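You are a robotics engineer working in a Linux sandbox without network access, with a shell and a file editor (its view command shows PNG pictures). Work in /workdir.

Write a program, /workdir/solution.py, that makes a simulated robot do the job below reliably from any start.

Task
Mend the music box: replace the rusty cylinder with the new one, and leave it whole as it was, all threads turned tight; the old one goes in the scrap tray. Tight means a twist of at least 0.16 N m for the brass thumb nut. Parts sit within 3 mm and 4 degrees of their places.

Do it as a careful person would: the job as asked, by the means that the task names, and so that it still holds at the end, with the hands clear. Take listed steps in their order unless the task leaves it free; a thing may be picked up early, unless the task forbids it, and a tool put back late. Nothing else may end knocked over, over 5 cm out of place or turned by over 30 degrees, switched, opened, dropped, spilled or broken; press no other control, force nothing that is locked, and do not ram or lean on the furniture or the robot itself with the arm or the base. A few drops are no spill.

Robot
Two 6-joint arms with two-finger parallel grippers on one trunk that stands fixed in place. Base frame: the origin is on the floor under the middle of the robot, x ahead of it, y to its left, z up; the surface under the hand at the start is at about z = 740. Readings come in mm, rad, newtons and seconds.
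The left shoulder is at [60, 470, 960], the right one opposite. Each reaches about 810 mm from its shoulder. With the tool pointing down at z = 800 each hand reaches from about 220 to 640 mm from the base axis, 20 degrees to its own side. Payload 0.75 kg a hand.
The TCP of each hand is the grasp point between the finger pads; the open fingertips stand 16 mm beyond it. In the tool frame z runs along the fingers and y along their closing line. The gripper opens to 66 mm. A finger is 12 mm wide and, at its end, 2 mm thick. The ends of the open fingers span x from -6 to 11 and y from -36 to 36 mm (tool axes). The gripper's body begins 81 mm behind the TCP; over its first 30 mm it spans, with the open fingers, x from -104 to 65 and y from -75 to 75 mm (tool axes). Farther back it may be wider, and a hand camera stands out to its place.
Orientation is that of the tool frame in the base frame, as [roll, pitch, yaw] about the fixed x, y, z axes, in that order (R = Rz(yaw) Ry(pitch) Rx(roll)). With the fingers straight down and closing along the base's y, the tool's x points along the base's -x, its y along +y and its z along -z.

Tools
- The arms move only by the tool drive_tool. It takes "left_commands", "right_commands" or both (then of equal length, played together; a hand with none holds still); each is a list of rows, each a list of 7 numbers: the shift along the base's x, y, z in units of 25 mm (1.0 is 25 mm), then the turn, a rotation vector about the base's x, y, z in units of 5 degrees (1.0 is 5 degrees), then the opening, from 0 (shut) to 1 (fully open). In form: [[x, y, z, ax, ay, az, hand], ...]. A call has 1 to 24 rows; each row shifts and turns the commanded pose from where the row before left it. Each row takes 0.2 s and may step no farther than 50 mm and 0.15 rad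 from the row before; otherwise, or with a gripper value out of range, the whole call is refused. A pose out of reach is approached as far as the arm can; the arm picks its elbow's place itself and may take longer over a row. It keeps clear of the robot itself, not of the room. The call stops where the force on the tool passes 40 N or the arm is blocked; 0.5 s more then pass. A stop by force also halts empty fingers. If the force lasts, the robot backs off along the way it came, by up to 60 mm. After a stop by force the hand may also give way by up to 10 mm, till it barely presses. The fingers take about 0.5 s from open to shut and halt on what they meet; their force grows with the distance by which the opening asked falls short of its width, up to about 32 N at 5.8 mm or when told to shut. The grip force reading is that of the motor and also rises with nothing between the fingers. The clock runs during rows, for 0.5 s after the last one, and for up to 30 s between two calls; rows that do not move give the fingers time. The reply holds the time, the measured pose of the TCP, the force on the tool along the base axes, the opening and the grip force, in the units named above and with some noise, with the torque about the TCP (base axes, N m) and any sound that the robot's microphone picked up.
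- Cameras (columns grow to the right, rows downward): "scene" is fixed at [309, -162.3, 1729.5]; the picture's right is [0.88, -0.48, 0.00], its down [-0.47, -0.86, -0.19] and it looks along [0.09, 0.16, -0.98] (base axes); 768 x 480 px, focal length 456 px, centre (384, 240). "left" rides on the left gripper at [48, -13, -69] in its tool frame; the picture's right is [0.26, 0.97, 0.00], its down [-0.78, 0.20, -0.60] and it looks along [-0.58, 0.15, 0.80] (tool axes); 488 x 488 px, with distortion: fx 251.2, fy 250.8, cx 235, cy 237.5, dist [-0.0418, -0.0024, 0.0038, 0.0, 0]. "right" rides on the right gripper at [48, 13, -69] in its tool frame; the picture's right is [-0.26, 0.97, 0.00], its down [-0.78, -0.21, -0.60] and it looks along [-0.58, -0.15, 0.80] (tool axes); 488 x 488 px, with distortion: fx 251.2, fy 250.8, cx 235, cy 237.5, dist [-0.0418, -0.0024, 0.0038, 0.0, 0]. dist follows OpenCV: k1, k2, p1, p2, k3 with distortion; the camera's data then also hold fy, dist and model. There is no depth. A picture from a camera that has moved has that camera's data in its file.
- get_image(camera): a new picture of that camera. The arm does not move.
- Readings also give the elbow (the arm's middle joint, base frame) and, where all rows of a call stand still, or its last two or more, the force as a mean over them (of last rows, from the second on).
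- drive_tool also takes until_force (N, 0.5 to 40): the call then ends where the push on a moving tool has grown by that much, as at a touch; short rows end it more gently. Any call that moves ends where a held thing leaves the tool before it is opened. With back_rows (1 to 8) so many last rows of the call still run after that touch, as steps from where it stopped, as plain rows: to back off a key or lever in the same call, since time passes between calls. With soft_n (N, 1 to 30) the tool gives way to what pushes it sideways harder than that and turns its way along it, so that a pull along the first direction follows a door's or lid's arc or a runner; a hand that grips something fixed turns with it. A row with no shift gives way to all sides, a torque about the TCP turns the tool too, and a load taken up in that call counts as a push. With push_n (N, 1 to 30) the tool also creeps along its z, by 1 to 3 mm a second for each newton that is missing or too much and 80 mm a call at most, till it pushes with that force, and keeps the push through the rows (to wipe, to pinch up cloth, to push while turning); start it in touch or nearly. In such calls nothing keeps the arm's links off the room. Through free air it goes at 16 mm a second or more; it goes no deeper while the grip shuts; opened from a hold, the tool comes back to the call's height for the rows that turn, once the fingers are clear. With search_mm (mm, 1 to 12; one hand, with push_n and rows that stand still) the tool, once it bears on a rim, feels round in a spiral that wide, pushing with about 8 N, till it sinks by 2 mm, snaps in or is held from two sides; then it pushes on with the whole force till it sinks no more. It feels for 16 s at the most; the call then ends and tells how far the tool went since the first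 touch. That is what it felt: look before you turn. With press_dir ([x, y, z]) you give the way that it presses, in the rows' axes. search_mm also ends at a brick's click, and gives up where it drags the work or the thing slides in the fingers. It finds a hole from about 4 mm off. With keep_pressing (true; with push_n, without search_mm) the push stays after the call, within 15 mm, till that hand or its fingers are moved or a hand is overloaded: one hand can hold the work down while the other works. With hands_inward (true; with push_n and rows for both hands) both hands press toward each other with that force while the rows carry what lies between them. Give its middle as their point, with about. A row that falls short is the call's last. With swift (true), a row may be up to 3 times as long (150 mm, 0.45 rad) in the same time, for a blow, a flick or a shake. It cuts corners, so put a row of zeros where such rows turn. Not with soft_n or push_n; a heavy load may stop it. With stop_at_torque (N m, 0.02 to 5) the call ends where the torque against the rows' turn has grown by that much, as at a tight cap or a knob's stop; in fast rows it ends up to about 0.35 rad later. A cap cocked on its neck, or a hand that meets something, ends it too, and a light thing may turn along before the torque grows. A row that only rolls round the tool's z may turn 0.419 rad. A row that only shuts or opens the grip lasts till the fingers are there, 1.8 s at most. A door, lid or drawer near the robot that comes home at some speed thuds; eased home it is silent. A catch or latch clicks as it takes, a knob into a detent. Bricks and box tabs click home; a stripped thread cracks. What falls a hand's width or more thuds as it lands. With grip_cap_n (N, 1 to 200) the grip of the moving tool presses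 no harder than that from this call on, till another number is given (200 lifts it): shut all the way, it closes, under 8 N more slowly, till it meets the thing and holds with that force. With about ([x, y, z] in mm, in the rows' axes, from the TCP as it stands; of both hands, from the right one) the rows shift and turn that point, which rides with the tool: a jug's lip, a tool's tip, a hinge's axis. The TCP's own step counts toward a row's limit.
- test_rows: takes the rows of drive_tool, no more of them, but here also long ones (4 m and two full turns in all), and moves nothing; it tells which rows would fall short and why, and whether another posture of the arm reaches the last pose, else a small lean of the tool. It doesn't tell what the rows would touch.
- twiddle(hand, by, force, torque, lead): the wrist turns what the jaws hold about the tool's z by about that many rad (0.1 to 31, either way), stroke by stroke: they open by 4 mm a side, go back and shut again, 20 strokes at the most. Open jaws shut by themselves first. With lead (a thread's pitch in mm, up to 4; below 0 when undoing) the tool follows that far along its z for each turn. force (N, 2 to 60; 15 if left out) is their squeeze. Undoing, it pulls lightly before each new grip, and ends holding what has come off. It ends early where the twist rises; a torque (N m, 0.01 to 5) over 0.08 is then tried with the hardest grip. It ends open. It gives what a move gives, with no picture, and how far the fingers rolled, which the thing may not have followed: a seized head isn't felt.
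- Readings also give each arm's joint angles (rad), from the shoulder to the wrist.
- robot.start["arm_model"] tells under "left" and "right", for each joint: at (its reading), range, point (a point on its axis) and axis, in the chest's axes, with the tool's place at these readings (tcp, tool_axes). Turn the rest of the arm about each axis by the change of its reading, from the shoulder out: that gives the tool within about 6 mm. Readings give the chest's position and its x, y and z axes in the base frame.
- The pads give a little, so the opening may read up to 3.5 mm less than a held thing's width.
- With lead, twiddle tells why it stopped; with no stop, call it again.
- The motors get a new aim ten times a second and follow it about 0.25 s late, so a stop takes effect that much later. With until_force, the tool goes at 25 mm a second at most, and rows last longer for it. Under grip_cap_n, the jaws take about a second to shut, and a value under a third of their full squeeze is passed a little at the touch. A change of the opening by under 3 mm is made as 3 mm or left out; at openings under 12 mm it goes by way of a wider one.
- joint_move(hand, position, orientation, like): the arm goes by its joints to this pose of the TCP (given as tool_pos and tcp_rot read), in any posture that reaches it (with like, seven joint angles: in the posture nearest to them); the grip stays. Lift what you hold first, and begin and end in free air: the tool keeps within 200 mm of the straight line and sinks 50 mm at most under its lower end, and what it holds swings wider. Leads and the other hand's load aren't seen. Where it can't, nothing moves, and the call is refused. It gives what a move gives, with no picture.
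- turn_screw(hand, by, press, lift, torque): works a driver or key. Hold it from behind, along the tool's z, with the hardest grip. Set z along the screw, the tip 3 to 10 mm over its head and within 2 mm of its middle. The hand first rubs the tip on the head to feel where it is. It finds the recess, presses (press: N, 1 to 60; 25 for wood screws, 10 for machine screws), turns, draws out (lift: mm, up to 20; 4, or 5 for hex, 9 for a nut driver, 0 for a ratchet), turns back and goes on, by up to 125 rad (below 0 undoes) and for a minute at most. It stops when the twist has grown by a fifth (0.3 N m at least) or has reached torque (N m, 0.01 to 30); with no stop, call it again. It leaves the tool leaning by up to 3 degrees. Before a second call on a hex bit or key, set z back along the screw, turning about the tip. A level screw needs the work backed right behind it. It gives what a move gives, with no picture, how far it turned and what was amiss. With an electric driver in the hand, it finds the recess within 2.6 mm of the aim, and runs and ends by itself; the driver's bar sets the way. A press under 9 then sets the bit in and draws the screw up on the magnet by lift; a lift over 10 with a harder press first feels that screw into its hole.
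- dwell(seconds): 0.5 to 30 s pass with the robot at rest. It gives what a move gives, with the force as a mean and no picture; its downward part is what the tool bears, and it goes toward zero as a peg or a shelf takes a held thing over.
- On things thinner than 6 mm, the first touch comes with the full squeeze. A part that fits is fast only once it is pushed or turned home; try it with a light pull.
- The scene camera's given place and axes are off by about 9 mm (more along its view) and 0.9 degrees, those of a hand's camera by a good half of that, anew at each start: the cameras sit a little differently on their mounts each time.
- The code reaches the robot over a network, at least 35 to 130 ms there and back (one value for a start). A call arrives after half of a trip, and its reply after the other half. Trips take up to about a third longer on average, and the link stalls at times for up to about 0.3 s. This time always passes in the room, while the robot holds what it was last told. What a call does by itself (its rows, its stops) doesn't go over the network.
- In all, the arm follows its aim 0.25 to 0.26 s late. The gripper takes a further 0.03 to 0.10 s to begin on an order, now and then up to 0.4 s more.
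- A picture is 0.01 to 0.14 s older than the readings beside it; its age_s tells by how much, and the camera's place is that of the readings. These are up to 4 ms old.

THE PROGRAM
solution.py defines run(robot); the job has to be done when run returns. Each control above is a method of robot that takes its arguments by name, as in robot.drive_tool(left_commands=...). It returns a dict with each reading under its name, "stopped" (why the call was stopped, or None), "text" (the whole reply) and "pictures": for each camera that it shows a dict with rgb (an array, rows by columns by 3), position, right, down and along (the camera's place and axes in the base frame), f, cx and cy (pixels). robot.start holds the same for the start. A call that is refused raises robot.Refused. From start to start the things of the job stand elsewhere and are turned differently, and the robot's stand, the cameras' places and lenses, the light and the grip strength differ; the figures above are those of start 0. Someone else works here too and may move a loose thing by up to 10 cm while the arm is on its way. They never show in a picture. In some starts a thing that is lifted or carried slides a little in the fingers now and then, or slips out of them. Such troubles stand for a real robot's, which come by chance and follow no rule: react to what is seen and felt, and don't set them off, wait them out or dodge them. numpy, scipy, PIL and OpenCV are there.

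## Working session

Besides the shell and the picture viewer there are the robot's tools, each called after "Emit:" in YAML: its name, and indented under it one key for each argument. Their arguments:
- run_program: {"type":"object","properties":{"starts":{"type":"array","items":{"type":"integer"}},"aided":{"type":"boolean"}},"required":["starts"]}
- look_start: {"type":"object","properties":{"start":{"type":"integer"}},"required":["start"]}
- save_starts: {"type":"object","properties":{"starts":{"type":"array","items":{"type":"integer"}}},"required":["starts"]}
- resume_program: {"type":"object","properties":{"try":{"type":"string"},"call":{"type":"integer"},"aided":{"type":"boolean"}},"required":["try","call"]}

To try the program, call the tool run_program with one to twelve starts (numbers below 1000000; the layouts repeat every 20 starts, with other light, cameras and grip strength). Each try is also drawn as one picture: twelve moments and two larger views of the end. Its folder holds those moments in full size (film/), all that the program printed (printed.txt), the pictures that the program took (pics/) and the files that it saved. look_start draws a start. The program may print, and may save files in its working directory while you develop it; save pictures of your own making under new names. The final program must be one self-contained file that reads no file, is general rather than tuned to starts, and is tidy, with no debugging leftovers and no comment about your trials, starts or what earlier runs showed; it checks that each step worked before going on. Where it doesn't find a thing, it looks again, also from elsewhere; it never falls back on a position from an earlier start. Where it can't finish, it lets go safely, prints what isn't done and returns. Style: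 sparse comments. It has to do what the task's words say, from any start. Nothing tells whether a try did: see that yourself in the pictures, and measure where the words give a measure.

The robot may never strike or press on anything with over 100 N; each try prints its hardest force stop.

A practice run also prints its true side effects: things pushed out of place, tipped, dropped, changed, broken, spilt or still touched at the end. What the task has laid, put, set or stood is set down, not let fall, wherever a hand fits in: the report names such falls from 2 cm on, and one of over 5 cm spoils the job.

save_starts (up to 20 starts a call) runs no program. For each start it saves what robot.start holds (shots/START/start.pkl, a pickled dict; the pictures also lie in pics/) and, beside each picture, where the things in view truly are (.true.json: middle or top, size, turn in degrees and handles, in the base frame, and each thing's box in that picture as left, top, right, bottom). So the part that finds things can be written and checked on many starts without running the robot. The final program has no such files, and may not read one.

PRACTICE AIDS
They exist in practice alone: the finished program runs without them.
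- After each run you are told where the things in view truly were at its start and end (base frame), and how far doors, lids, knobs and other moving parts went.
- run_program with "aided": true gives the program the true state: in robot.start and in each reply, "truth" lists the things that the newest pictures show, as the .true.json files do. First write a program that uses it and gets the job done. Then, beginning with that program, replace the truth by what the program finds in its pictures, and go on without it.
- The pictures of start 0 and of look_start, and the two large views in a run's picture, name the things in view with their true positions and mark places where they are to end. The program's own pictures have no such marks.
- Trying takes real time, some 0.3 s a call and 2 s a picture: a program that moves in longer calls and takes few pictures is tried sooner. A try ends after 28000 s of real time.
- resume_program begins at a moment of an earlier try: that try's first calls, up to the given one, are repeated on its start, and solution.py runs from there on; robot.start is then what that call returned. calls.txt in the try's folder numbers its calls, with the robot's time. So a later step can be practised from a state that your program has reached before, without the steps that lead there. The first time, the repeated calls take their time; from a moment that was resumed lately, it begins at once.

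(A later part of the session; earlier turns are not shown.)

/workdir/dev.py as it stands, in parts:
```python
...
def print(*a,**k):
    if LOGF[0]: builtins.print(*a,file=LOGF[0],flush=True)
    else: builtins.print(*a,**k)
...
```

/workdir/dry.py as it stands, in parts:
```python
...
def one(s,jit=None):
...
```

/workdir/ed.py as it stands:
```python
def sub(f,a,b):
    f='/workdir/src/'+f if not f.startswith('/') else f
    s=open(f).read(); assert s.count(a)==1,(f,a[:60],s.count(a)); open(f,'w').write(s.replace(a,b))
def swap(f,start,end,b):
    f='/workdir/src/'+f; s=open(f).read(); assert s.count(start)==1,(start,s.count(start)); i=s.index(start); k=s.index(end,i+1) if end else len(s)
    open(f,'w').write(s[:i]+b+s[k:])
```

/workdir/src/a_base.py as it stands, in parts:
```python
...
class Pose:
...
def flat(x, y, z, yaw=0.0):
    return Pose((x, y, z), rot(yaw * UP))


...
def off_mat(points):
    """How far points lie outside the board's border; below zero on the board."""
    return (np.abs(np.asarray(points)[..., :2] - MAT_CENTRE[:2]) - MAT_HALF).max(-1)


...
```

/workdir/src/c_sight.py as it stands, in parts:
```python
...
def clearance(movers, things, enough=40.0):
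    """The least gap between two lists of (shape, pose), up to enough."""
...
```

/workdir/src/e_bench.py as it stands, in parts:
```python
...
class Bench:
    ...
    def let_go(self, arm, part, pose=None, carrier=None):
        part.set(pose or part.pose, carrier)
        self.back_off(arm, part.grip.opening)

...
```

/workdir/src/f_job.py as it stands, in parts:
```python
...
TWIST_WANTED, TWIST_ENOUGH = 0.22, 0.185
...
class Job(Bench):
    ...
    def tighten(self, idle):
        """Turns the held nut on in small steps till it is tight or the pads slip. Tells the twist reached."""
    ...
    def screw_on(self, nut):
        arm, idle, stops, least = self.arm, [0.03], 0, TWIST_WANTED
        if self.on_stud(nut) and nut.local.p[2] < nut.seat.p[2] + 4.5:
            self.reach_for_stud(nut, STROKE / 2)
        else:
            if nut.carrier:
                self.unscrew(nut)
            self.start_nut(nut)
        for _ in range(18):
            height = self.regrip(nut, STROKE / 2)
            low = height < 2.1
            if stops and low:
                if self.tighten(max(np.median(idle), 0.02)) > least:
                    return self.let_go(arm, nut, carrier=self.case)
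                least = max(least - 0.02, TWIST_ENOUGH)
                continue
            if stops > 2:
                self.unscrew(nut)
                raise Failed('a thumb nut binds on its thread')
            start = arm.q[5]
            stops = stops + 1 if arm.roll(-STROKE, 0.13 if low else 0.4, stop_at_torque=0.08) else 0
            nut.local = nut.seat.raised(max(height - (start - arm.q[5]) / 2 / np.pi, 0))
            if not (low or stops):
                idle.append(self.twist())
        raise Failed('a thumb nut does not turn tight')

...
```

Emit:
run_program:
  starts: [427,1027,1005,1021,1004,1099,1110,1064,1034,1062,1097,1011]
  aided: true

```text
start 427: the program ran to its end; ended at 1198 s after 944 calls; force stops 0; side effects: none; picture: runs/063_start427/film.png
truly, at the start (base frame, mm): walnut music box case middle [425.0, 127.0, 788.0], turned -119.0 degrees; new cylinder middle [349.0, -260.0, 760.0], turned 134.0 degrees; steel bridge middle [440.0, 130.0, 830.0], turned -119.0 degrees; glazed cover middle [430.0, 136.0, 832.0], turned -119.0 degrees; brass thumb nut middle [480.0, 202.0, 836.0], turned -119.0 degrees; brass thumb nut middle [401.0, 58.0, 836.0], turned -119.0 degrees; rusty cylinder middle [440.0, 130.0, 815.0], turned -119.0 degrees; scrap tray top [491.0, -281.0, 750.0], turned -91.0 degrees; blue craft board middle [411.0, -17.0, 755.0], turned -91.0 degrees; scrap tray middle [491.0, -281.0, 759.0], turned -91.0 degrees; music box leaflet middle [740.0, 18.0, 873.0], turned -91.0 degrees
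truly, at the end (base frame, mm): walnut music box case middle [429.0, 129.0, 788.0], turned -119.0 degrees; new cylinder middle [444.0, 132.0, 815.0], turned -119.0 degrees; steel bridge middle [445.0, 132.0, 830.0], turned -119.0 degrees; glazed cover middle [435.0, 139.0, 832.0], turned -119.0 degrees; brass thumb nut middle [484.0, 204.0, 836.0], turned 18.0 degrees; brass thumb nut middle [405.0, 61.0, 836.0], turned 97.0 degrees; rusty cylinder middle [492.0, -281.0, 765.0], turned -92.0 degrees; scrap tray top [492.0, -281.0, 750.0], turned -91.0 degrees; scrap tray middle [492.0, -281.0, 759.0], turned -91.0 degrees; blue craft board middle [412.0, -18.0, 755.0], turned -91.0 degrees
done 944 1198.1 cpu 46 MB 207

start 1027: the program ran to its end; ended at 1213 s after 968 calls; force stops 0; side effects: none; picture: runs/063_start1027/film.png
truly, at the start (base frame, mm): walnut music box case middle [425.0, 127.0, 788.0], turned -119.0 degrees; new cylinder middle [349.0, -260.0, 760.0], turned 134.0 degrees; steel bridge middle [440.0, 130.0, 830.0], turned -119.0 degrees; glazed cover middle [430.0, 136.0, 832.0], turned -119.0 degrees; brass thumb nut middle [480.0, 202.0, 836.0], turned -119.0 degrees; brass thumb nut middle [401.0, 58.0, 836.0], turned -119.0 degrees; rusty cylinder middle [440.0, 130.0, 815.0], turned -119.0 degrees; scrap tray top [491.0, -281.0, 750.0], turned -91.0 degrees; blue craft board middle [411.0, -17.0, 755.0], turned -91.0 degrees; scrap tray middle [491.0, -281.0, 759.0], turned -91.0 degrees; music box leaflet middle [740.0, 18.0, 873.0], turned -91.0 degrees
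truly, at the end (base frame, mm): walnut music box case middle [429.0, 125.0, 788.0], turned -119.0 degrees; new cylinder middle [445.0, 129.0, 815.0], turned -119.0 degrees; steel bridge middle [446.0, 129.0, 830.0], turned -119.0 degrees; glazed cover middle [435.0, 134.0, 832.0], turned -119.0 degrees; brass thumb nut middle [484.0, 201.0, 836.0], turned -20.0 degrees; brass thumb nut middle [405.0, 57.0, 836.0], turned -85.0 degrees; rusty cylinder middle [491.0, -281.0, 765.0], turned -91.0 degrees; scrap tray top [492.0, -281.0, 750.0], turned -91.0 degrees; scrap tray middle [492.0, -281.0, 759.0], turned -91.0 degrees; blue craft board middle [412.0, -18.0, 755.0], turned -91.0 degrees
done 968 1213.4 cpu 46 MB 207

start 1005: the program ran to its end; ended at 1173 s after 895 calls; force stops 0; side effects: none; picture: runs/063_start1005/film.png
truly, at the start (base frame, mm): walnut music box case middle [395.0, 128.0, 788.0], turned -85.0 degrees; new cylinder middle [319.0, -145.0, 760.0], turned 133.0 degrees; steel bridge middle [406.0, 139.0, 830.0], turned -85.0 degrees; glazed cover middle [394.0, 138.0, 832.0], turned -85.0 degrees; brass thumb nut middle [400.0, 221.0, 836.0], turned -85.0 degrees; brass thumb nut middle [413.0, 58.0, 836.0], turned -85.0 degrees; rusty cylinder middle [406.0, 139.0, 815.0], turned -85.0 degrees; scrap tray top [450.0, -162.0, 750.0], turned -88.0 degrees; blue craft board middle [353.0, 96.0, 755.0], turned -88.0 degrees; scrap tray middle [450.0, -162.0, 759.0], turned -88.0 degrees; music box leaflet middle [692.0, 96.0, 873.0], turned -86.0 degrees
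truly, at the end (base frame, mm): walnut music box case middle [396.0, 128.0, 788.0], turned -87.0 degrees; new cylinder middle [408.0, 139.0, 815.0], turned -87.0 degrees; steel bridge middle [408.0, 138.0, 830.0], turned -87.0 degrees; glazed cover middle [396.0, 139.0, 832.0], turned -87.0 degrees; brass thumb nut middle [404.0, 221.0, 836.0], turned -8.0 degrees; brass thumb nut middle [412.0, 57.0, 836.0], turned -13.0 degrees; rusty cylinder middle [450.0, -162.0, 765.0], turned 92.0 degrees; scrap tray top [450.0, -162.0, 750.0], turned -88.0 degrees; scrap tray middle [450.0, -162.0, 759.0], turned -88.0 degrees; blue craft board middle [354.0, 96.0, 755.0], turned -88.0 degrees; keepsake box middle [545.0, -500.0, 764.0], turned -90.0 degrees
done 895 1173.2 cpu 43 MB 207

start 1021: the program ran to its end; ended at 1772 s after 1414 calls; force stops 0; side effects: none; picture: runs/063_start1021/film.png
truly, at the start (base frame, mm): walnut music box case middle [409.0, 54.0, 788.0], turned -76.0 degrees; new cylinder middle [342.0, -181.0, 760.0], turned 147.0 degrees; steel bridge middle [418.0, 67.0, 830.0], turned -76.0 degrees; glazed cover middle [407.0, 65.0, 832.0], turned -76.0 degrees; brass thumb nut middle [399.0, 147.0, 836.0], turned -76.0 degrees; brass thumb nut middle [438.0, -12.0, 836.0], turned -76.0 degrees; rusty cylinder middle [418.0, 67.0, 815.0], turned -76.0 degrees; scrap tray top [483.0, -210.0, 750.0], turned -92.0 degrees; blue craft board middle [407.0, 55.0, 755.0], turned -92.0 degrees; scrap tray middle [483.0, -210.0, 759.0], turned -92.0 degrees; music box leaflet middle [725.0, 38.0, 873.0], turned -87.0 degrees
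truly, at the end (base frame, mm): walnut music box case middle [412.0, 57.0, 788.0], turned -76.0 degrees; new cylinder middle [421.0, 71.0, 815.0], turned -76.0 degrees; steel bridge middle [422.0, 70.0, 830.0], turned -76.0 degrees; glazed cover middle [410.0, 68.0, 832.0], turned -76.0 degrees; brass thumb nut middle [401.0, 150.0, 836.0], turned -10.0 degrees; brass thumb nut middle [441.0, -9.0, 836.0], turned 11.0 degrees; rusty cylinder middle [481.0, -207.0, 765.0], turned -92.0 degrees; scrap tray top [481.0, -208.0, 750.0], turned -92.0 degrees; scrap tray middle [481.0, -208.0, 759.0], turned -92.0 degrees; blue craft board middle [406.0, 57.0, 755.0], turned -92.0 degrees
! mishap in bridge2 Failed('the bridge has slipped from the fingers') call 577
done 1414 1772.3 cpu 114 MB 207

start 1004: the program ran to its end; ended at 1371 s after 1010 calls; force stops 0; side effects: none; picture: runs/063_start1004/film.png
truly, at the start (base frame, mm): walnut music box case middle [446.0, 239.0, 788.0], turned -47.0 degrees; new cylinder middle [345.0, -46.0, 760.0], turned 13.0 degrees; steel bridge middle [447.0, 255.0, 830.0], turned -47.0 degrees; glazed cover middle [438.0, 246.0, 832.0], turned -47.0 degrees; brass thumb nut middle [392.0, 315.0, 836.0], turned -47.0 degrees; brass thumb nut middle [503.0, 194.0, 836.0], turned -47.0 degrees; rusty cylinder middle [447.0, 255.0, 815.0], turned -47.0 degrees; scrap tray top [480.0, -95.0, 750.0], turned -91.0 degrees; scrap tray middle [480.0, -95.0, 759.0], turned -91.0 degrees; blue craft board middle [401.0, 169.0, 755.0], turned -91.0 degrees
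truly, at the end (base frame, mm): walnut music box case middle [440.0, 241.0, 788.0], turned -45.0 degrees; new cylinder middle [441.0, 258.0, 815.0], turned -46.0 degrees; steel bridge middle [441.0, 257.0, 830.0], turned -45.0 degrees; glazed cover middle [434.0, 248.0, 832.0], turned -45.0 degrees; brass thumb nut middle [384.0, 316.0, 836.0], turned 8.0 degrees; brass thumb nut middle [499.0, 199.0, 836.0], turned -6.0 degrees; rusty cylinder middle [481.0, -92.0, 765.0], turned -92.0 degrees; scrap tray top [480.0, -95.0, 750.0], turned -91.0 degrees; blue craft board middle [402.0, 169.0, 755.0], turned -91.0 degrees; scrap tray middle [480.0, -95.0, 759.0], turned -91.0 degrees; keepsake box middle [595.0, -450.0, 764.0], turned -90.0 degrees
! mishap in open Failed('the cover has slipped from the fingers') call 56
! mishap in bridge2 Failed('the bridge has slipped from the fingers') call 513
done 1010 1371.3 cpu 102 MB 207

start 1099: the program ran to its end; ended at 1216 s after 985 calls; force stops 0; side effects: none; picture: runs/063_start1099/film.png
truly, at the start (base frame, mm): walnut music box case middle [487.0, 146.0, 788.0], turned -94.0 degrees; new cylinder middle [334.0, -258.0, 767.0], turned -89.0 degrees; steel bridge middle [500.0, 156.0, 830.0], turned -94.0 degrees; glazed cover middle [488.0, 157.0, 832.0], turned -94.0 degrees; brass thumb nut middle [505.0, 238.0, 836.0], turned -94.0 degrees; brass thumb nut middle [494.0, 74.0, 836.0], turned -94.0 degrees; rusty cylinder middle [500.0, 156.0, 815.0], turned -94.0 degrees; scrap tray top [500.0, -278.0, 750.0], turned -89.0 degrees; blue craft board middle [411.0, -17.0, 755.0], turned -89.0 degrees; scrap tray middle [500.0, -278.0, 759.0], turned -89.0 degrees; music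 box leaflet middle [753.0, -19.0, 873.0], turned -99.0 degrees
truly, at the end (base frame, mm): walnut music box case middle [489.0, 148.0, 788.0], turned -93.0 degrees; new cylinder middle [501.0, 157.0, 815.0], turned -93.0 degrees; steel bridge middle [502.0, 158.0, 830.0], turned -94.0 degrees; glazed cover middle [490.0, 159.0, 832.0], turned -93.0 degrees; brass thumb nut middle [506.0, 239.0, 836.0], turned -4.0 degrees; brass thumb nut middle [497.0, 76.0, 836.0], turned -39.0 degrees; rusty cylinder middle [500.0, -276.0, 765.0], turned -89.0 degrees; scrap tray top [500.0, -278.0, 750.0], turned -89.0 degrees; scrap tray middle [500.0, -278.0, 759.0], turned -89.0 degrees; blue craft board middle [412.0, -17.0, 755.0], turned -89.0 degrees
done 985 1215.9 cpu 63 MB 207

start 1110: the program ran to its end; ended at 1148 s after 889 calls; force stops 0; side effects: none; picture: runs/063_start1110/film.png
truly, at the start (base frame, mm): walnut music box case middle [398.0, 159.0, 788.0], turned -90.0 degrees; new cylinder middle [356.0, -232.0, 760.0], turned -18.0 degrees; steel bridge middle [410.0, 170.0, 830.0], turned -90.0 degrees; glazed cover middle [398.0, 170.0, 832.0], turned -90.0 degrees; brass thumb nut middle [410.0, 252.0, 836.0], turned -90.0 degrees; brass thumb nut middle [410.0, 88.0, 836.0], turned -90.0 degrees; rusty cylinder middle [410.0, 170.0, 815.0], turned -90.0 degrees; scrap tray top [492.0, -240.0, 750.0], turned -91.0 degrees; blue craft board middle [411.0, 23.0, 755.0], turned -91.0 degrees; scrap tray middle [492.0, -240.0, 759.0], turned -91.0 degrees; music box leaflet middle [758.0, 62.0, 873.0], turned -79.0 degrees
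truly, at the end (base frame, mm): walnut music box case middle [385.0, 166.0, 788.0], turned -87.0 degrees; new cylinder middle [396.0, 177.0, 815.0], turned -87.0 degrees; steel bridge middle [397.0, 177.0, 830.0], turned -87.0 degrees; glazed cover middle [385.0, 177.0, 832.0], turned -87.0 degrees; brass thumb nut middle [393.0, 259.0, 836.0], turned 4.0 degrees; brass thumb nut middle [401.0, 95.0, 836.0], turned -23.0 degrees; rusty cylinder middle [490.0, -241.0, 765.0], turned -91.0 degrees; scrap tray top [491.0, -240.0, 750.0], turned -91.0 degrees; scrap tray middle [491.0, -240.0, 759.0], turned -91.0 degrees; blue craft board middle [411.0, 24.0, 755.0], turned -91.0 degrees
done 889 1148.2 cpu 41 MB 201

start 1064: the program ran to its end; ended at 1177 s after 851 calls; force stops 0; side effects: none; picture: runs/063_start1064/film.png
truly, at the start (base frame, mm): walnut music box case middle [446.0, 239.0, 788.0], turned -47.0 degrees; new cylinder middle [345.0, -46.0, 760.0], turned 13.0 degrees; steel bridge middle [447.0, 255.0, 830.0], turned -47.0 degrees; glazed cover middle [438.0, 246.0, 832.0], turned -47.0 degrees; brass thumb nut middle [392.0, 315.0, 836.0], turned -47.0 degrees; brass thumb nut middle [503.0, 194.0, 836.0], turned -47.0 degrees; rusty cylinder middle [447.0, 255.0, 815.0], turned -47.0 degrees; scrap tray top [480.0, -95.0, 750.0], turned -91.0 degrees; blue craft board middle [401.0, 169.0, 755.0], turned -91.0 degrees; scrap tray middle [480.0, -95.0, 759.0], turned -91.0 degrees
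truly, at the end (base frame, mm): walnut music box case middle [432.0, 238.0, 788.0], turned -50.0 degrees; new cylinder middle [435.0, 253.0, 815.0], turned -50.0 degrees; steel bridge middle [435.0, 253.0, 830.0], turned -50.0 degrees; glazed cover middle [426.0, 246.0, 832.0], turned -50.0 degrees; brass thumb nut middle [382.0, 317.0, 836.0], turned 6.0 degrees; brass thumb nut middle [487.0, 191.0, 836.0], turned -71.0 degrees; rusty cylinder middle [486.0, -96.0, 765.0], turned -93.0 degrees; scrap tray top [480.0, -95.0, 750.0], turned -91.0 degrees; blue craft board middle [402.0, 169.0, 755.0], turned -91.0 degrees; scrap tray middle [480.0, -95.0, 759.0], turned -91.0 degrees; keepsake box middle [595.0, -450.0, 764.0], turned -90.0 degrees
done 851 1177.0 cpu 43 MB 207

start 1034: the program ran to its end; ended at 1251 s after 966 calls; force stops 0; side effects: none; picture: runs/063_start1034/film.png
truly, at the start (base frame, mm): walnut music box case middle [417.0, 97.0, 788.0], turned -68.0 degrees; new cylinder middle [279.0, -179.0, 767.0], turned -89.0 degrees; steel bridge middle [424.0, 111.0, 830.0], turned -68.0 degrees; glazed cover middle [413.0, 106.0, 832.0], turned -68.0 degrees; brass thumb nut middle [394.0, 187.0, 836.0], turned -68.0 degrees; brass thumb nut middle [455.0, 35.0, 836.0], turned -68.0 degrees; rusty cylinder middle [424.0, 111.0, 815.0], turned -68.0 degrees; scrap tray top [444.0, -200.0, 750.0], turned -89.0 degrees; scrap tray middle [444.0, -200.0, 759.0], turned -89.0 degrees; blue craft board middle [357.0, 62.0, 755.0], turned -89.0 degrees; music box leaflet middle [704.0, 123.0, 873.0], turned -77.0 degrees
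truly, at the end (base frame, mm): walnut music box case middle [419.0, 98.0, 788.0], turned -68.0 degrees; new cylinder middle [426.0, 112.0, 815.0], turned -68.0 degrees; steel bridge middle [427.0, 112.0, 830.0], turned -68.0 degrees; glazed cover middle [415.0, 107.0, 832.0], turned -68.0 degrees; brass thumb nut middle [396.0, 188.0, 836.0], turned -3.0 degrees; brass thumb nut middle [456.0, 36.0, 836.0], turned -17.0 degrees; rusty cylinder middle [443.0, -199.0, 765.0], turned -89.0 degrees; scrap tray top [444.0, -199.0, 750.0], turned -90.0 degrees; scrap tray middle [444.0, -199.0, 759.0], turned -90.0 degrees; blue craft board middle [357.0, 62.0, 755.0], turned -89.0 degrees; keepsake box middle [545.0, -550.0, 764.0], turned -90.0 degrees
done 966 1250.5 cpu 49 MB 220

start 1062: the program ran to its end; ended at 1312 s after 1057 calls; force stops 0; side effects: none; picture: runs/063_start1062/film.png
truly, at the start (base frame, mm): walnut music box case middle [450.0, 34.0, 788.0], turned -86.0 degrees; new cylinder middle [313.0, -199.0, 760.0], turned 167.0 degrees; steel bridge middle [462.0, 46.0, 830.0], turned -86.0 degrees; glazed cover middle [450.0, 45.0, 832.0], turned -86.0 degrees; brass thumb nut middle [456.0, 127.0, 836.0], turned -86.0 degrees; brass thumb nut middle [467.0, -36.0, 836.0], turned -86.0 degrees; rusty cylinder middle [462.0, 46.0, 815.0], turned -86.0 degrees; scrap tray top [444.0, -223.0, 750.0], turned -90.0 degrees; scrap tray middle [444.0, -223.0, 759.0], turned -90.0 degrees; blue craft board middle [362.0, 39.0, 755.0], turned -90.0 degrees; music box leaflet middle [667.0, -32.0, 873.0], turned -89.0 degrees
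truly, at the end (base frame, mm): walnut music box case middle [452.0, 35.0, 788.0], turned -86.0 degrees; new cylinder middle [463.0, 46.0, 815.0], turned -86.0 degrees; steel bridge middle [464.0, 47.0, 830.0], turned -86.0 degrees; glazed cover middle [452.0, 46.0, 832.0], turned -86.0 degrees; brass thumb nut middle [458.0, 128.0, 836.0], turned -29.0 degrees; brass thumb nut middle [469.0, -36.0, 836.0], turned -21.0 degrees; rusty cylinder middle [443.0, -226.0, 765.0], turned 90.0 degrees; scrap tray top [445.0, -223.0, 750.0], turned -90.0 degrees; scrap tray middle [445.0, -223.0, 759.0], turned -90.0 degrees; blue craft board middle [362.0, 39.0, 755.0], turned -90.0 degrees; keepsake box middle [545.0, -550.0, 764.0], turned -90.0 degrees
done 1057 1312.4 cpu 50 MB 207

start 1097: the program ran to its end; ended at 1271 s after 1017 calls; force stops 0; side effects: none; picture: runs/063_start1097/film.png
truly, at the start (base frame, mm): walnut music box case middle [396.0, 47.0, 788.0], turned -94.0 degrees; new cylinder middle [347.0, -201.0, 760.0], turned -157.0 degrees; steel bridge middle [409.0, 57.0, 830.0], turned -94.0 degrees; glazed cover middle [397.0, 58.0, 832.0], turned -94.0 degrees; brass thumb nut middle [415.0, 139.0, 836.0], turned -94.0 degrees; brass thumb nut middle [403.0, -25.0, 836.0], turned -94.0 degrees; rusty cylinder middle [409.0, 57.0, 815.0], turned -94.0 degrees; scrap tray top [487.0, -232.0, 750.0], turned -89.0 degrees; blue craft board middle [396.0, 28.0, 755.0], turned -89.0 degrees; scrap tray middle [487.0, -232.0, 759.0], turned -89.0 degrees
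truly, at the end (base frame, mm): walnut music box case middle [398.0, 47.0, 788.0], turned -94.0 degrees; new cylinder middle [410.0, 57.0, 815.0], turned -94.0 degrees; steel bridge middle [411.0, 56.0, 830.0], turned -94.0 degrees; glazed cover middle [398.0, 58.0, 832.0], turned -94.0 degrees; brass thumb nut middle [416.0, 139.0, 836.0], turned 2.0 degrees; brass thumb nut middle [405.0, -25.0, 836.0], turned -15.0 degrees; rusty cylinder middle [486.0, -230.0, 765.0], turned -88.0 degrees; scrap tray top [487.0, -231.0, 750.0], turned -89.0 degrees; scrap tray middle [487.0, -231.0, 759.0], turned -89.0 degrees; blue craft board middle [396.0, 28.0, 755.0], turned -89.0 degrees
done 1017 1270.9 cpu 52 MB 207

start 1011: the program ran to its end; ended at 1246 s after 992 calls; force stops 0; side effects: none; picture: runs/063_start1011/film.png
truly, at the start (base frame, mm): walnut music box case middle [422.0, 77.0, 788.0], turned -106.0 degrees; new cylinder middle [341.0, -237.0, 760.0], turned -83.0 degrees; steel bridge middle [436.0, 84.0, 830.0], turned -106.0 degrees; glazed cover middle [425.0, 87.0, 832.0], turned -106.0 degrees; brass thumb nut middle [458.0, 163.0, 836.0], turned -106.0 degrees; brass thumb nut middle [414.0, 5.0, 836.0], turned -106.0 degrees; rusty cylinder middle [436.0, 84.0, 815.0], turned -106.0 degrees; scrap tray top [472.0, -264.0, 750.0], turned -90.0 degrees; blue craft board middle [385.0, -3.0, 755.0], turned -90.0 degrees; scrap tray middle [472.0, -264.0, 759.0], turned -90.0 degrees; music box leaflet middle [741.0, -46.0, 873.0], turned -99.0 degrees
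truly, at the end (base frame, mm): walnut music box case middle [425.0, 78.0, 788.0], turned -105.0 degrees; new cylinder middle [439.0, 85.0, 815.0], turned -105.0 degrees; steel bridge middle [438.0, 84.0, 830.0], turned -106.0 degrees; glazed cover middle [427.0, 87.0, 832.0], turned -105.0 degrees; brass thumb nut middle [461.0, 164.0, 836.0], turned -13.0 degrees; brass thumb nut middle [417.0, 5.0, 836.0], turned -51.0 degrees; rusty cylinder middle [473.0, -262.0, 765.0], turned -89.0 degrees; scrap tray top [472.0, -264.0, 750.0], turned -90.0 degrees; scrap tray middle [472.0, -264.0, 759.0], turned -90.0 degrees; blue craft board middle [385.0, -3.0, 755.0], turned -90.0 degrees
done 992 1246.1 cpu 55 MB 208
```

```bash
cd /workdir; python3 digest.py 063_start1021 063_start1004 063_start1064 | sed 's/FIND ex n[0-9]* 0\.[0-9]* t[01]  //g' | cut -c1-3500; grep -h "^twists" runs/063*/log.txt | awk '{print $2}' | tr '\n' ' '
```

```text
===== 063_start1021
survey 40 | open 71 R | slid 117 R | nut0 229 R h0.1 h1.1 h2.1 h2.9 h3.8 h4.8 h5.5 h6.5 | nut1 364 R h0.2 h1.3 h2.2 h3.2 h4.0 h4.9 h5.7 h6.6 | bridge 397 R | scrap 467 R [v64 rusty cy s4 0.50 -7 -2 0 0 -0 1] R | new 560 R [v71 new cyli s4 0.10 3 1 0 0 0 2] [v71 new cyli s14 0.14 -7 8 0 0 0 5] R [v84 new cyli s8 0.36 0 -2 -4 -4 -1 -0] | mishap1 577 R STOP c577 in row 6 (left hand): the held thing left the tool; the commanded pos ! mishap in bridge2 Failed('the bridge has slipped from the fingers') call 577 | bridge2 718 FIND ex n1213 0.53 t108 ! found bridge [ 71.34 304.89 755.  ] tilt 108 R FIND ex n1165 0.52 t108 ! found bridge [109.36 314.89 755.  ] tilt 108 R R | on0 868 R h5.8 h5.0 h4.3 left-1.7 h3.4 h2.6 h1.7 h0.9 h0.7 tw0.240 g30.7 | on1 1326 R [v130 thumb nu s4 0.56 -2 -5 0 0 0 -0] left-3.1 h5.9 h5.2 h4.6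 h4.0 h3.0 h2.2 h1.5 tw0.015 g31.3 h1.7 tw0.012 g31.2 h1.4 tw0.012 g31.5 h1.3 tw0.017 g30.9 h1.3 tw0.277 g30.7 | back 1375 R | cover 1413 R | end 1414  | 
===== 063_start1004
survey 40 | mishap1 56 R STOP c56 in row 17 (left hand): the held thing left the tool; the commanded po ! mishap in open Failed('the cover has slipped from the fingers') call 56 | open 98 R | slid 98  | nut0 210 R h0.6 h1.6 h2.5 h3.6 h4.6 h5.5 h6.5 h6.9 | nut1 336 R h0.6 h1.6 h2.5 h3.6 left-1.6 h4.4 h5.4 h6.1 h6.8 [v46 thumb nu s2 0.16 -1 2 3 0 0 0] [v46 thumb nu s8 0.12 7 -11 12 0 0 0] [v47 thumb nu s4 0.57 -1 -7 0 0 0 -0] | bridge 369 R | scrap 444 R R | new 496 R | mishap2 513 R STOP c513 in row 10 (left hand): the held thing left the tool; the commanded po ! mishap in bridge2 Failed('the bridge has slipped from the fingers') call 513 | bridge2 658 FIND ex n1199 0.51 t108 ! found bridge [ 82.63 204.11 755.  ] tilt 108 R FIND ex n1085 0.51 t108 ! found bridge [ 96.41 318.26 755.  ] tilt 108 R R | on0 803 R h5.7 h5.0 h4.3 h3.3 h2.4 h1.7 h1.0 h0.7 tw0.232 g33.4 | on1 970 R h6.0 h5.0 h4.1 h3.3 h2.6 left-1.7 h1.7 h0.7 h0.7 tw0.247 g33.2 | back 970  | cover 1009 R | end 1010  | 
===== 063_start1064
survey 40 | open 72 R left-1.7 | slid 72  | nut0 183 R h0.4 h1.7 h2.8 h3.8 h4.6 h5.6 h6.4 h6.7 | nut1 311 R h0.3 h1.3 h2.2 h3.0 h4.0 h5.0 h5.8 h6.5 | bridge 341 R | scrap 409 R [v50 rusty cy s4 0.17 4 -3 0 0 -0 2] [v50 rusty cy s14 0.47 -15 15 0 0 -0 2] R [v56 rusty cy s4 0.52 7 0 0 0 -0 -1] | new 454 R | bridge2 497 R | on0 638 R h5.8 h5.1 h4.2 h3.1 h2.4 h1.5 h0.5 h0.3 tw0.240 g32.9 | on1 812 R h6.1 left-2.1 h5.5 h4.6 h3.8 h2.8 [v92 case s14 0.48 -5 -1 0 0 0 -2] h1.9 h1.2 h0.8 tw0.225 g33.0 | back 812  | cover 850 R | end 851  | 
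[0.232] [0.247] [0.237] [0.223] [0.265] [0.227] [0.240] [0.015] [0.012] [0.012] [0.017] [0.277] [0.233] [0.227] [0.247] [0.250] [0.277] [0.222] [0.240] [0.225] [0.230] [0.248] [0.228] [0.233] [0.223] [0.222] [0.265] [0.222] 
```

```bash
cd /workdir; awk '/checkpoint on0/{f=1} /checkpoint on1/{f=0} f' runs/063_start1021/log.txt | grep -E "^  c|height|twists" > /tmp/x; n=$(grep -n "height 2.2" /tmp/x | cut -d: -f1); sed -n "$((n-2)),$((n+22))p" /tmp/x | cut -c1-260;  n=$(grep -n "twists \[0.277" /tmp/x | cut -d: -f1); sed -n "$((n-48)),$((n))p" /tmp/x | awk 'NR%3==0' | cut -c1-200
```

```text
  c1278 t1636 l n1 p   -1.1   30.8  853.3 tilt 0.2 q5  2.41 op 24.6 F  -2.5   2.6   3.9 Tz  0.04 
  c1281 t1639 l n1 p   -1.1   30.8  853.2 tilt 0.2 q5  2.36 op 24.6 F   2.0  -2.1   5.7 Tz  0.06 
  c1284 t1641 l n1 p   -1.2   30.7  853.0 tilt 0.2 q5  2.30 op 24.4 F   0.2   0.1   4.0 Tz  0.01 
  c1287 t1644 l n1 p   -1.1   30.6  853.0 tilt 0.2 q5  2.26 op 24.4 F  -0.8   0.2   3.5 Tz  0.02 
  c1290 t1646 l n1 p   -1.1   30.6  852.9 tilt 0.2 q5  2.20 op 24.4 F   2.2  -1.1   6.0 Tz  0.04 
  c1293 t1649 l n1 p   -1.1   30.6  852.9 tilt 0.1 q5  2.16 op 24.4 F   0.0   0.9   3.1 Tz  0.03 
  c1296 t1651 l n1 p   -1.0   30.6  852.9 tilt 0.2 q5  2.11 op 24.4 F  -0.2   0.6   3.9 Tz  0.04 
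  c1299 t1654 l n1 p   -1.0   30.6  852.9 tilt 0.1 q5  2.06 op 24.4 F  -1.0   0.0   4.2 Tz  0.06 
  c1302 t1656 l n1 p   -0.9   30.6  852.8 tilt 0.2 q5  2.00 op 24.4 F   0.0  -0.6   4.1 Tz  0.04 
  c1305 t1659 l n1 p   -0.9   30.5  852.8 tilt 0.1 q5  1.96 op 24.4 F  -0.7   1.0   4.6 Tz  0.09 
  c1308 t1662 l n1 p   -0.9   30.5  852.8 tilt 0.2 q5  1.91 op 24.4 F  -0.7   0.4   3.7 Tz  0.13 
  c1311 t1664 l n1 p   -0.8   30.5  852.8 tilt 0.1 q5  1.86 op 24.4 F  -2.1   2.7   2.2 Tz  0.12 
  c1314 t1666 l n1 p   -0.8   30.5  852.8 tilt 0.0 q5  1.82 op 24.4 F   1.4  -1.9   4.2 Tz  0.16 
  c1317 t1669 l n1 p   -0.8   30.5  852.8 tilt 0.1 q5  1.77 op 24.4 F   0.1  -0.7   4.6 Tz  0.21 
  c1320 t1672 l n1 p   -0.7   30.5  852.8 tilt 0.1 q5  1.73 op 24.4 F  -0.1  -1.3   3.4 Tz  0.25 
  c1323 t1674 l n1 p   -0.7   30.5  852.7 tilt 0.0 q5  1.68 op 24.4 F   0.2  -0.3   4.5 Tz  0.32 sed: invalid option -- '2'
Usage: sed [OPTION]... {script-only-if-no-other-script} [input-file]...

  -n, --quiet, --silent
                 suppress automatic printing of pattern space
      --debug
                 annotate program execution
  -e script, --expression=script
                 add the script to the commands to be executed
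  -f script-file, --file=script-file
                 add the contents of script-file to the commands to be executed
  --follow-symlinks
                 follow symlinks when processing in place
  -i[SUFFIX], --in-place[=SUFFIX]
                 edit files in place (makes backup if SUFFIX supplied)
  -l N, --line-length=N
                 specify the desired line-wrap length for the 'l' command
  --posix
                 disable all GNU extensions.
  -E, -r, --regexp-extended
                 use extended regular expressions in the script
                 (for portability use POSIX -E).
  -s, --separate
                 consider files as separate rather than as a single,
                 continuous long stream.
      --sandbox
                 operate in sandbox mode (disable e/r/w commands).
  -u, --unbuffered
                 load minimal amounts of data from the input files and flush
                 the output buffers more often
  -z, --null-data
                 separate lines by NUL characters
      --help     display this help and exit
      --version  output version information and exit

If no -e, --expression, -f, or --file option is given, then the first
non-option argument is taken as the sed script to interpret.  All
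remaining arguments are names of input files; if no input files are
specified, then the standard input is read.

GNU sed home page: <https://www.gnu.org/software/sed/>.
General help using GNU software: <https://www.gnu.org/gethelp/>.
```

```bash
cd /workdir; n=$(grep -n "height 2.1" /tmp/x | cut -d: -f1); sed -n "$((n-2)),$((n+17))p" /tmp/x | cut -c1-260; grep -h "torque" runs/063*/log.txt runs/056*/log.txt | grep -o "q5 .*" | cut -c1-150 | head -50 | awk '{print $2,$10,$11,$12,$13,$14,$15}' | tr '\n' ';'
```

```text
  c968 t1364 l n1 p   -3.1   34.5  855.3 tilt 0.9 q5  2.65 op 36.4 F  -3.2   4.6   0.3 Tz  0.01 
  c969 t1365 l n1 p   -2.7   34.5  855.3 tilt 0.9 q5  2.66 op 24.6 F  -2.5   2.0   2.4 Tz -0.04 
height 2.199575871563411
  c970 t1368 l n14 p    4.0   30.8  855.3 tilt 0.3 q5  0.86 op 24.4 F  -2.5   4.2  -0.8 Tz -0.02 stopped in row 6 (left hand): the torque grew by the amount asked; the commanded pose is now the measured one
  c971 t1369 l n1 p    4.0   30.8  855.3 tilt 0.4 q5  0.87 op 35.6 F  -0.3   0.5  -0.5 Tz -0.01 
  c972 t1371 l n5 p    3.2   31.6  869.2 tilt 0.7 q5  0.87 op 35.6 F  -0.4   0.4  -2.5 Tz  0.00 
  c973 t1372 l n5 p    5.3   31.3  875.6 tilt 0.7 q5  2.65 op 35.6 F  -1.9   2.4  -0.9 Tz  0.01 
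  c975 t1374 l n6 p   -3.0   31.1  856.5 tilt 0.6 q5  2.66 op 35.6 F   4.8  -5.5  -0.8 Tz -0.05 
  c976 t1375 l n1 p   -2.9   31.0  856.6 tilt 0.5 q5  2.66 op 35.6 F   1.6  -2.5  -0.7 Tz  0.01 
  c977 t1376 l n1 p   -2.7   30.7  857.0 tilt 0.4 q5  2.66 op 35.6 F  -1.6   0.7  -1.5 Tz -0.03 
  c978 t1377 l n1 p   -2.7   30.5  857.5 tilt 0.4 q5  2.65 op 35.6 F  -1.6   2.3  -0.6 Tz  0.04 
  c979 t1378 l n1 p   -1.3   28.5  860.5 tilt 0.1 q5  2.65 op 35.6 F  -3.0   2.8  -0.5 Tz -0.04 
  c980 t1378 l n1 p   -0.8   28.0  861.0 tilt 0.2 q5  2.65 op 35.6 F  -0.7   0.0   0.0 Tz  0.00 
  c981 t1379 l n1 p   -0.6   27.4  858.9 tilt 0.5 q5  2.65 op 35.6 F   1.8  -2.2   1.5 Tz -0.04 
  c982 t1380 l n1 p   -2.2   29.2  854.4 tilt 0.2 q5  2.65 op 35.6 F   1.8  -4.2   0.0 Tz -0.02 
  c983 t1381 l n1 p   -1.4   29.9  854.6 tilt 0.2 q5  2.65 op 25.0 F   1.6  -2.2   0.9 Tz  0.01 
height 1.531534355137893
  c984 t1382 l n1 p   -1.4   29.9  854.5 tilt 0.3 q5  2.61 op 25.0 F   3.0  -3.3   4.3 Tz  0.05 
  c985 t1383 l n1 p   -1.4   29.9  854.5 tilt 0.3 q5  2.61 op 25.0 F   2.1  -3.9   2.9 Tz  0.05 
  c986 t1384 l n1 p   -1.3   29.9  854.5 tilt 0.4 q5  2.61 op 25.0 F   2.9  -3.7   3.7 Tz  0.07 
1.56 -0.06 stopped in row 10 (left;1.38 -0.13 stopped in row 12 (left;1.43 -0.13 stopped in row 11 (left;1.65 -0.12 stopped in row 10 (left;1.90 -0.08 stopped in row 7 (left;1.49 -0.08 stopped in row 10 (left;1.90 -0.10 stopped in row 8 (left;0.86 -0.02 stopped in row 6 (left;1.65 -0.08 stopped in row 9 (left;1.94 -0.11 stopped in row 7 (left;1.89 -0.13 stopped in row 7 (left;1.55 -0.11 stopped in row 9 (left;1.85 -0.13 stopped in row 8 (left;1.60 -0.14 stopped in row 10 (left;1.66 -0.12 stopped in row 9 (left;0.27 -0.12 stopped in row 20 (left;1.70 -0.10 stopped in row 9 (left;1.64 -0.09 stopped in row 9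 (left;1.80 -0.15 stopped in row 8 (left;1.46 -0.14 stopped in row 11 (left;1.60 -0.18 stopped in row 10 (left;1.47 -0.01 stopped in row 11 (left;1.70 -0.12 stopped in row 8 (left;1.93 -0.14 stopped in row 7 (left;0.32 -0.15 stopped in row 20 (left;1.40 -0.13 stopped in row 12 (left;1.87 -0.19 stopped in row 7 (left;1.63 -0.07 stopped in row 9 (left;1.88 -0.17 stopped in row 8 (left;2.32 -0.13 stopped in row 4 (left;2.01 -0.12 stopped in row 6 (left;1.83 -0.10 stopped in row 8 (left;1.50 -0.14 stopped in row 11 (left;1.33 -0.13 stopped in row 12 (left;1.57 -0.13 stopped in row 10 (left;1.07 -0.08 stopped in row 5 (left;-2.04 -0.15 stopped in row 14 (left;1.70 -0.12 stopped in row 9 (left;1.64 -0.10 stopped in row 10 (left;1.79 0.00 stopped in row 8 (left;1.63 -0.11 stopped in row 10 (left;1.61 -0.10 stopped in row 10 (left;1.53 -0.09 stopped in row 11 (left;1.66 -0.06 stopped in row 9 (left;1.47 -0.07 stopped in row 10 (left;1.82 -0.10 stopped in row 8 (left;1.54 -0.08 stopped in row 10 (left;
```

```bash
cd /workdir; python3 - <<'E'
from ed import *
sub('f_job.py',"""                if self.tighten(max(np.median(idle), 0.02)) > least:
                    return self.let_go(arm, nut, carrier=self.case)
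                least = max(least - 0.02, TWIST_ENOUGH)
                continue
""","""                twist = self.tighten(max(np.median(idle), 0.02))
                if twist > least:
                    return self.let_go(arm, nut, carrier=self.case)
                stops, least = (stops, max(least - 0.02, TWIST_ENOUGH)) if twist > 0.06 else (0, least)
                continue
""")
E
cat dry.py; cat lay.py | head -40
```

```text
"""kinematic dry run of the planning on all layouts"""
import sys,io,contextlib,time
import dev
from lay import *
class R:
    def __init__(s,st): s.start=st; s.n=0
def fake_follow(self,path,loaded=False,**k):
    for P in path:
        self.q=self.solve(P,self.q+DROOP,self.chain)-DROOP; TR.append((self.name,self.pose.p))
    return None
def fake_steer(self,goal,**k):
    a=self.pose; self.q=goal.copy(); TR.append((self.name,a.p,self.pose.p)); return None
Arm.steer=fake_steer; Arm.relax=lambda s:None; Arm.settle=lambda s,p,*a,**k: s.move(p)
def fake_roll(s,a,**k): s.q[5]+=a
Arm.roll=fake_roll
def fake_grip(s,w,**k): s.grip=w/66
Arm.set_grip=fake_grip; Arm.rest=lambda s,*a,**k:None
Arm.opening=property(lambda s:s.grip*66 if s.grip else 25.)
Arm.look=lambda s,*a:None; Arm.view=None
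Bench.track=lambda s,*a,**k:0; Bench.inspect=lambda s,*a:None; Bench.feel=lambda s,*a:None
def fake_close(s,arm,part): arm.grip=0; return True
Bench.close=fake_close
def fake_creep(s,arm,goal,*a,**k): arm.move(goal); return 0
Bench.creep=fake_creep
class FF:
    share=1;count=0;chi=0
    def __init__(s,p): s.pose=p
    def temper(s,*a): return s
Bench.fit=lambda s,part,v,g,*a,**k:FF(g); Bench.clutter=lambda s,*a:0
Job.regrip=lambda s,nut,a:(s.arm.move(s.wrist_at(nut.pose(NUT_GRIP),a)),6.)[1]
Bench.find=lambda s,*a,**k:None
def fake_draw(s,goal):
    t=s.arm.pose.moved(goal.p-s.case.pose.p); s.case.set(goal); s.arm.move(t)
Job.draw=fake_draw; Job.comes_off=lambda s:True
def fake_screw(s,nut):
    Job.comes_off=lambda s:False
    s.start_nut(nut); s.regrip(nut,2.65); s.let_go(s.arm,nut,s.case.pose*nut.seat,s.case)
    Job.comes_off=lambda s:True
Job.screw_on=fake_screw; Arm.nudge=lambda s,*a:None
def setup(s,jit=None):
    B,t,case,fl,fr=layout(s); st=pickle.load(open(f'/workdir/shots/{s}/start.pkl','rb'))
    j=Job(R(st)); j.cell.base=B.inv()
    j.arm,j.helper=j.cell.arms
    n=t['new cylinder']; tr=t['scrap tray']; tr=flat(*tr.p[:2],746,tr.yaw)
    if jit: case,n,tr=jit(j,case,n,tr)
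    j.case.set(case); j.home=case; j.new.set(n); j.tray.set(tr)
    for part, seat in zip((j.cover, j.bridge, j.old, *j.nuts),(COVER_SEAT, BRIDGE_SEAT, CYLINDER_SEAT, *NUT_SEATS)): part.set(case * seat, j.case)
    return j
def draw(j,im,col,parts=None):
    px=lambda P:np.round(np.c_[(640-P[:,1])*.34,(250-P[:,0])*.34]).astype(np.int32)
    for sh,po in parts:
        if sh is FITTINGS:
            for q in px(sh.skin): im[q[1],q[0]]=col
        else: cv2.polylines(im,[cv2.convexHull(px(po(sh.skin)))],True,col)
    return px
TR=[]
def one(s,jit=None):
    j=setup(s,jit); TR.clear(); im=np.zeros((170,370,3),np.uint8); msg='ok'; t0=time.time()
    px=draw(j,im,(110,110,110),j.things()); cv2.polylines(im,[px(np.array([[-180,-420],[180,-420],[180,440],[-180,440]]))],True,(60,60,255))
    def snap(col,*ps): draw(j,im,col,[(p.shape,p.pose) for p in ps])
    try:
        with contextlib.redirect_stdout(io.StringIO()):
            j.retire(j.helper)
            j.take_cover_off(); snap((255,120,0),j.cover)
            j.slide_case(j.stand); snap((255,255,255),j.case)
            for nut in j.nuts: j.unscrew(nut); snap((255,255,0),nut)
            j.take_bridge_off(); snap((0,255,255),j.bridge)
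            j.scrap_old(); snap((255,0,0),j.old)
            j.fit_new(); j.fit_bridge()
            if hasattr(j,'screw_on'):
                Job.run_down=lambda s,nut,seat:s.let_go(s.arm,nut,s.case.pose*seat,s.case)
                for nut in j.nuts: j.screw_on(nut)
                j.slide_case(j.home); j.fit_cover(); j.retire(j.arm)
    except Failed as e: msg=str(e)
    cv2.putText(im,f'{s} {msg}',(2,10),0,.35,(255,255,0))
    print(s,msg,'shift',getattr(j,'stand',j.home).p[:2]-j.home.p[:2],'%.0fs'%(time.time()-t0),flush=True)
    return im
if __name__=='__main__':
    S=[int(a) for a in sys.argv[1:]] or range(20)
    sheet([one(s) for s in S],4)
from meas import *
def layout(s):
    T=truth_of(s); B,t=truth_mat(T); Bi=B.inv()
    c=t['glazed cover']; case=flat(*c.p[:2],746,c.yaw)
    return B,t,case,Bi([60,470,0])[:2],Bi([60,-470,0])[:2]
if __name__=='__main__':
  for s in range(20):
    B,t,case,fl,fr=layout(s); r=lambda p,f=fl:np.linalg.norm(np.array(p)[:2]-f)
    n=t['new cylinder']; tr=t['scrap tray']; d=case.p[:2]-fl
    print('%2d footL %5.0f %4.0f case %4.0f %4.0f %5.0f dir %4.0f knob %3.0f bar %3.0f %3.0f %3.0f nuts %3.0f %3.0f | new %4.0f %4.0f %3.0f %4.0f rR %3.0f rL %3.0f tray %3.0f %4.0f %4.0f rR %3.0f rL %3.0f'%(s,*fl,*case.p[:2],np.degrees(case.yaw),np.degrees(np.arctan2(d[1],d[0])),r(case.p),r(case((-40,12,0))),r(case((0,12,0))),r(case((40,12,0))),r(case((-82,12,0))),r(case((82,12,0))),*n.p,np.degrees(n.yaw),r(n.p,fr),r(n.p),*tr.p[:2],np.degrees(tr.yaw),r(tr.p,fr),r(tr.p)))
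```

```bash
cd /workdir; python3 lay.py; nproc; time python3 dry.py 0 1
```

```text
 0 footL  -329  454 case   28   72   -99 dir  -47 knob 523 bar 509 532 557 nuts 487 586 | new  -78 -230 767  -90 rR 359 rL 729 tray  87 -251  -90 rR 478 rL 819
 1 footL  -361  413 case   -0   20   -74 dir  -47 knob 533 bar 504 539 575 nuts 468 613 | new  -57 -228 760  149 rR 404 rL 709 tray  85 -252  -90 rR 497 rL 801
 2 footL  -302  441 case   88   16   -86 dir  -47 knob 577 bar 554 584 616 nuts 524 650 | new  -49 -228 760  167 rR 371 rL 715 tray  82 -252  -90 rR 457 rL 792
 3 footL  -340  401 case   21   34   -53 dir  -45 knob 516 bar 478 517 557 nuts 436 598 | new  -79 -230 767  -90 rR 415 rL 683 tray  86 -251  -90 rR 529 rL 779
 4 footL  -346  304 case   36   88   -46 dir  -30 knob 439 bar 405 442 481 nuts 365 521 | new  -52 -207 760   14 rR 511 rL 589 tray  84 -253  -90 rR 564 rL 703
 5 footL  -280  394 case   42   51   -87 dir  -47 knob 471 bar 449 479 510 nuts 421 543 | new  -42 -230 760  131 rR 416 rL 667 tray  87 -251  -90 rR 496 rL 742
 6 footL  -359  520 case   31  177   -44 dir  -41 knob 520 bar 480 520 560 nuts 439 602 | new  -58 -241 760  -21 rR 336 rL 818 tray  83 -253  -90 rR 457 rL 890
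 7 footL  -359  491 case   16  163  -118 dir  -41 knob 498 bar 503 510 520 nuts 498 534 | new  -58 -234 760  135 rR 357 rL 785 tray  85 -253  -90 rR 471 rL 866
 8 footL  -355  465 case   23   53   -49 dir  -47 knob 559 bar 520 560 600 nuts 478 641 | new  -65 -212 760  157 rR 391 rL 736 tray  84 -252  -90 rR 492 rL 841
 9 footL  -332  477 case   63   40  -106 dir  -48 knob 589 bar 580 599 621 nuts 561 646 | new  -53 -230 760   46 rR 363 rL 760 tray  86 -252  -90 rR 468 rL 840
10 footL  -359  451 case  -16  157   -89 dir  -41 knob 452 bar 436 461 488 nuts 412 518 | new  -51 -246 760  -17 rR 380 rL 762 tray  85 -253  -90 rR 488 rL 831
11 footL  -317  488 case   42   98  -107 dir  -47 knob 529 bar 521 539 560 nuts 504 584 | new  -48 -224 760  -84 rR 365 rL 761 tray  82 -253  -90 rR 461 rL 842
12 footL  -291  365 case    9   96   -69 dir  -42 knob 403 bar 374 409 445 nuts 339 483 | new  -78 -231 767  -90 rR 413 rL 633 tray  70 -199  119 rR 533 rL 670
13 footL  -397  397 case   31  191   -62 dir  -26 knob 475 bar 451 482 515 nuts 420 550 | new  -79 -230 767  -90 rR 446 rL 703 tray  86 -252  -90 rR 564 rL 809
14 footL  -290  423 case   57   54   -69 dir  -47 knob 506 bar 475 511 548 nuts 437 587 | new  -82 -230 767  -90 rR 364 rL 685 tray  82 -252  -90 rR 470 rL 771
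15 footL  -347  472 case   24  111   -37 dir  -44 knob 518 bar 477 516 556 nuts 435 598 | new  -46 -272 760 -104 rR 359 rL 803 tray  85 -252  -90 rR 483 rL 843
16 footL  -356  438 case   72   32  -105 dir  -43 knob 590 bar 583 601 621 nuts 567 644 | new  -81 -230 767  -90 rR 364 rL 722 tray  84 -252  -90 rR 478 rL 819
17 footL  -328  458 case    2   40   -95 dir  -52 knob 532 bar 513 541 570 nuts 485 602 | new  -53 -218 760 -158 rR 393 rL 730 tray  86 -252  -90 rR 489 rL 822
18 footL  -391  500 case   30  151  -132 dir  -40 knob 547 bar 562 559 559 nuts 568 562 | new  -79 -230 767  -90 rR 376 rL 794 tray  80 -211 -118 rR 524 rL 853
19 footL  -342  503 case   80  183   -95 dir  -37 knob 530 bar 521 540 562 nuts 502 587 | new  -80 -230 767  -90 rR 347 rL 778 tray  84 -253  -90 rR 480 rL 868
2
0 ok shift [-24.  96.] 20s
1 ok shift [-16.  72.] 20s
real	0m40.855s
user	0m39.406s
sys	0m0.071s
```

```bash
cd /workdir; cat > dryrand.py <<'E'
from dry import *
def make(seed):
    rng=np.random.default_rng(seed)
    def jit(j,case,n,tr):
        while True:
            foot=np.array([rng.uniform(-400,-275),rng.uniform(290,535)]); yaw=np.radians(rng.uniform(-3,3))
            case=flat(rng.uniform(-20,95),rng.uniform(10,200),746,np.radians(rng.uniform(-140,-35)))
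            d=np.linalg.norm(case.p[:2]-foot)
            if 390<d<615 and off_mat(case(CASE.skin)).max()<-5 and clearance([(CASE,case)],[(FITTINGS,Pose())])>8: break
        j.cell.base=flat(*foot,0,yaw)*Pose((-60,-470,0))
        while True:
            n=flat(-80,-230,767,-np.pi/2) if rng.random()<.3 else flat(rng.uniform(-62,-40),rng.uniform(-275,-205),746,rng.uniform(-np.pi,np.pi))*LYING
            tr=flat(84,-252,746,-np.pi/2) if rng.random()<.7 else flat(rng.uniform(65,100),rng.uniform(-300,-190),746,np.radians(rng.uniform(-125,-55)))
            if n.p[2]>765 or clearance([(CYLINDER,n)],[(FITTINGS,Pose()),(TRAY,tr)])>0: break
        print(seed,'foot',foot.round(),'case',case.p[:2].round(),round(np.degrees(case.yaw)),'d',round(d),end=' ')
        return case,n,tr
    return jit
for s in range(int(sys.argv[1]),int(sys.argv[2])): one(0,make(s))
E
export OMP_NUM_THREADS=1 OPENBLAS_NUM_THREADS=1; (timeout 570 python3 dryrand.py 0 26 > /tmp/d1 2>&1 &) ; timeout 570 python3 dryrand.py 26 52 > /tmp/d2 2>&1; sleep 5; cat /tmp/d1 /tmp/d2 | grep -v " ok " ; cat /tmp/d1 /tmp/d2 | grep -c " ok "
```

```text
38 foot [-296.  412.] case [36. 36.] -132 d 501 0 the left hand does not get round the rusty cylinder shift [0. 0.] 15s
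51
```

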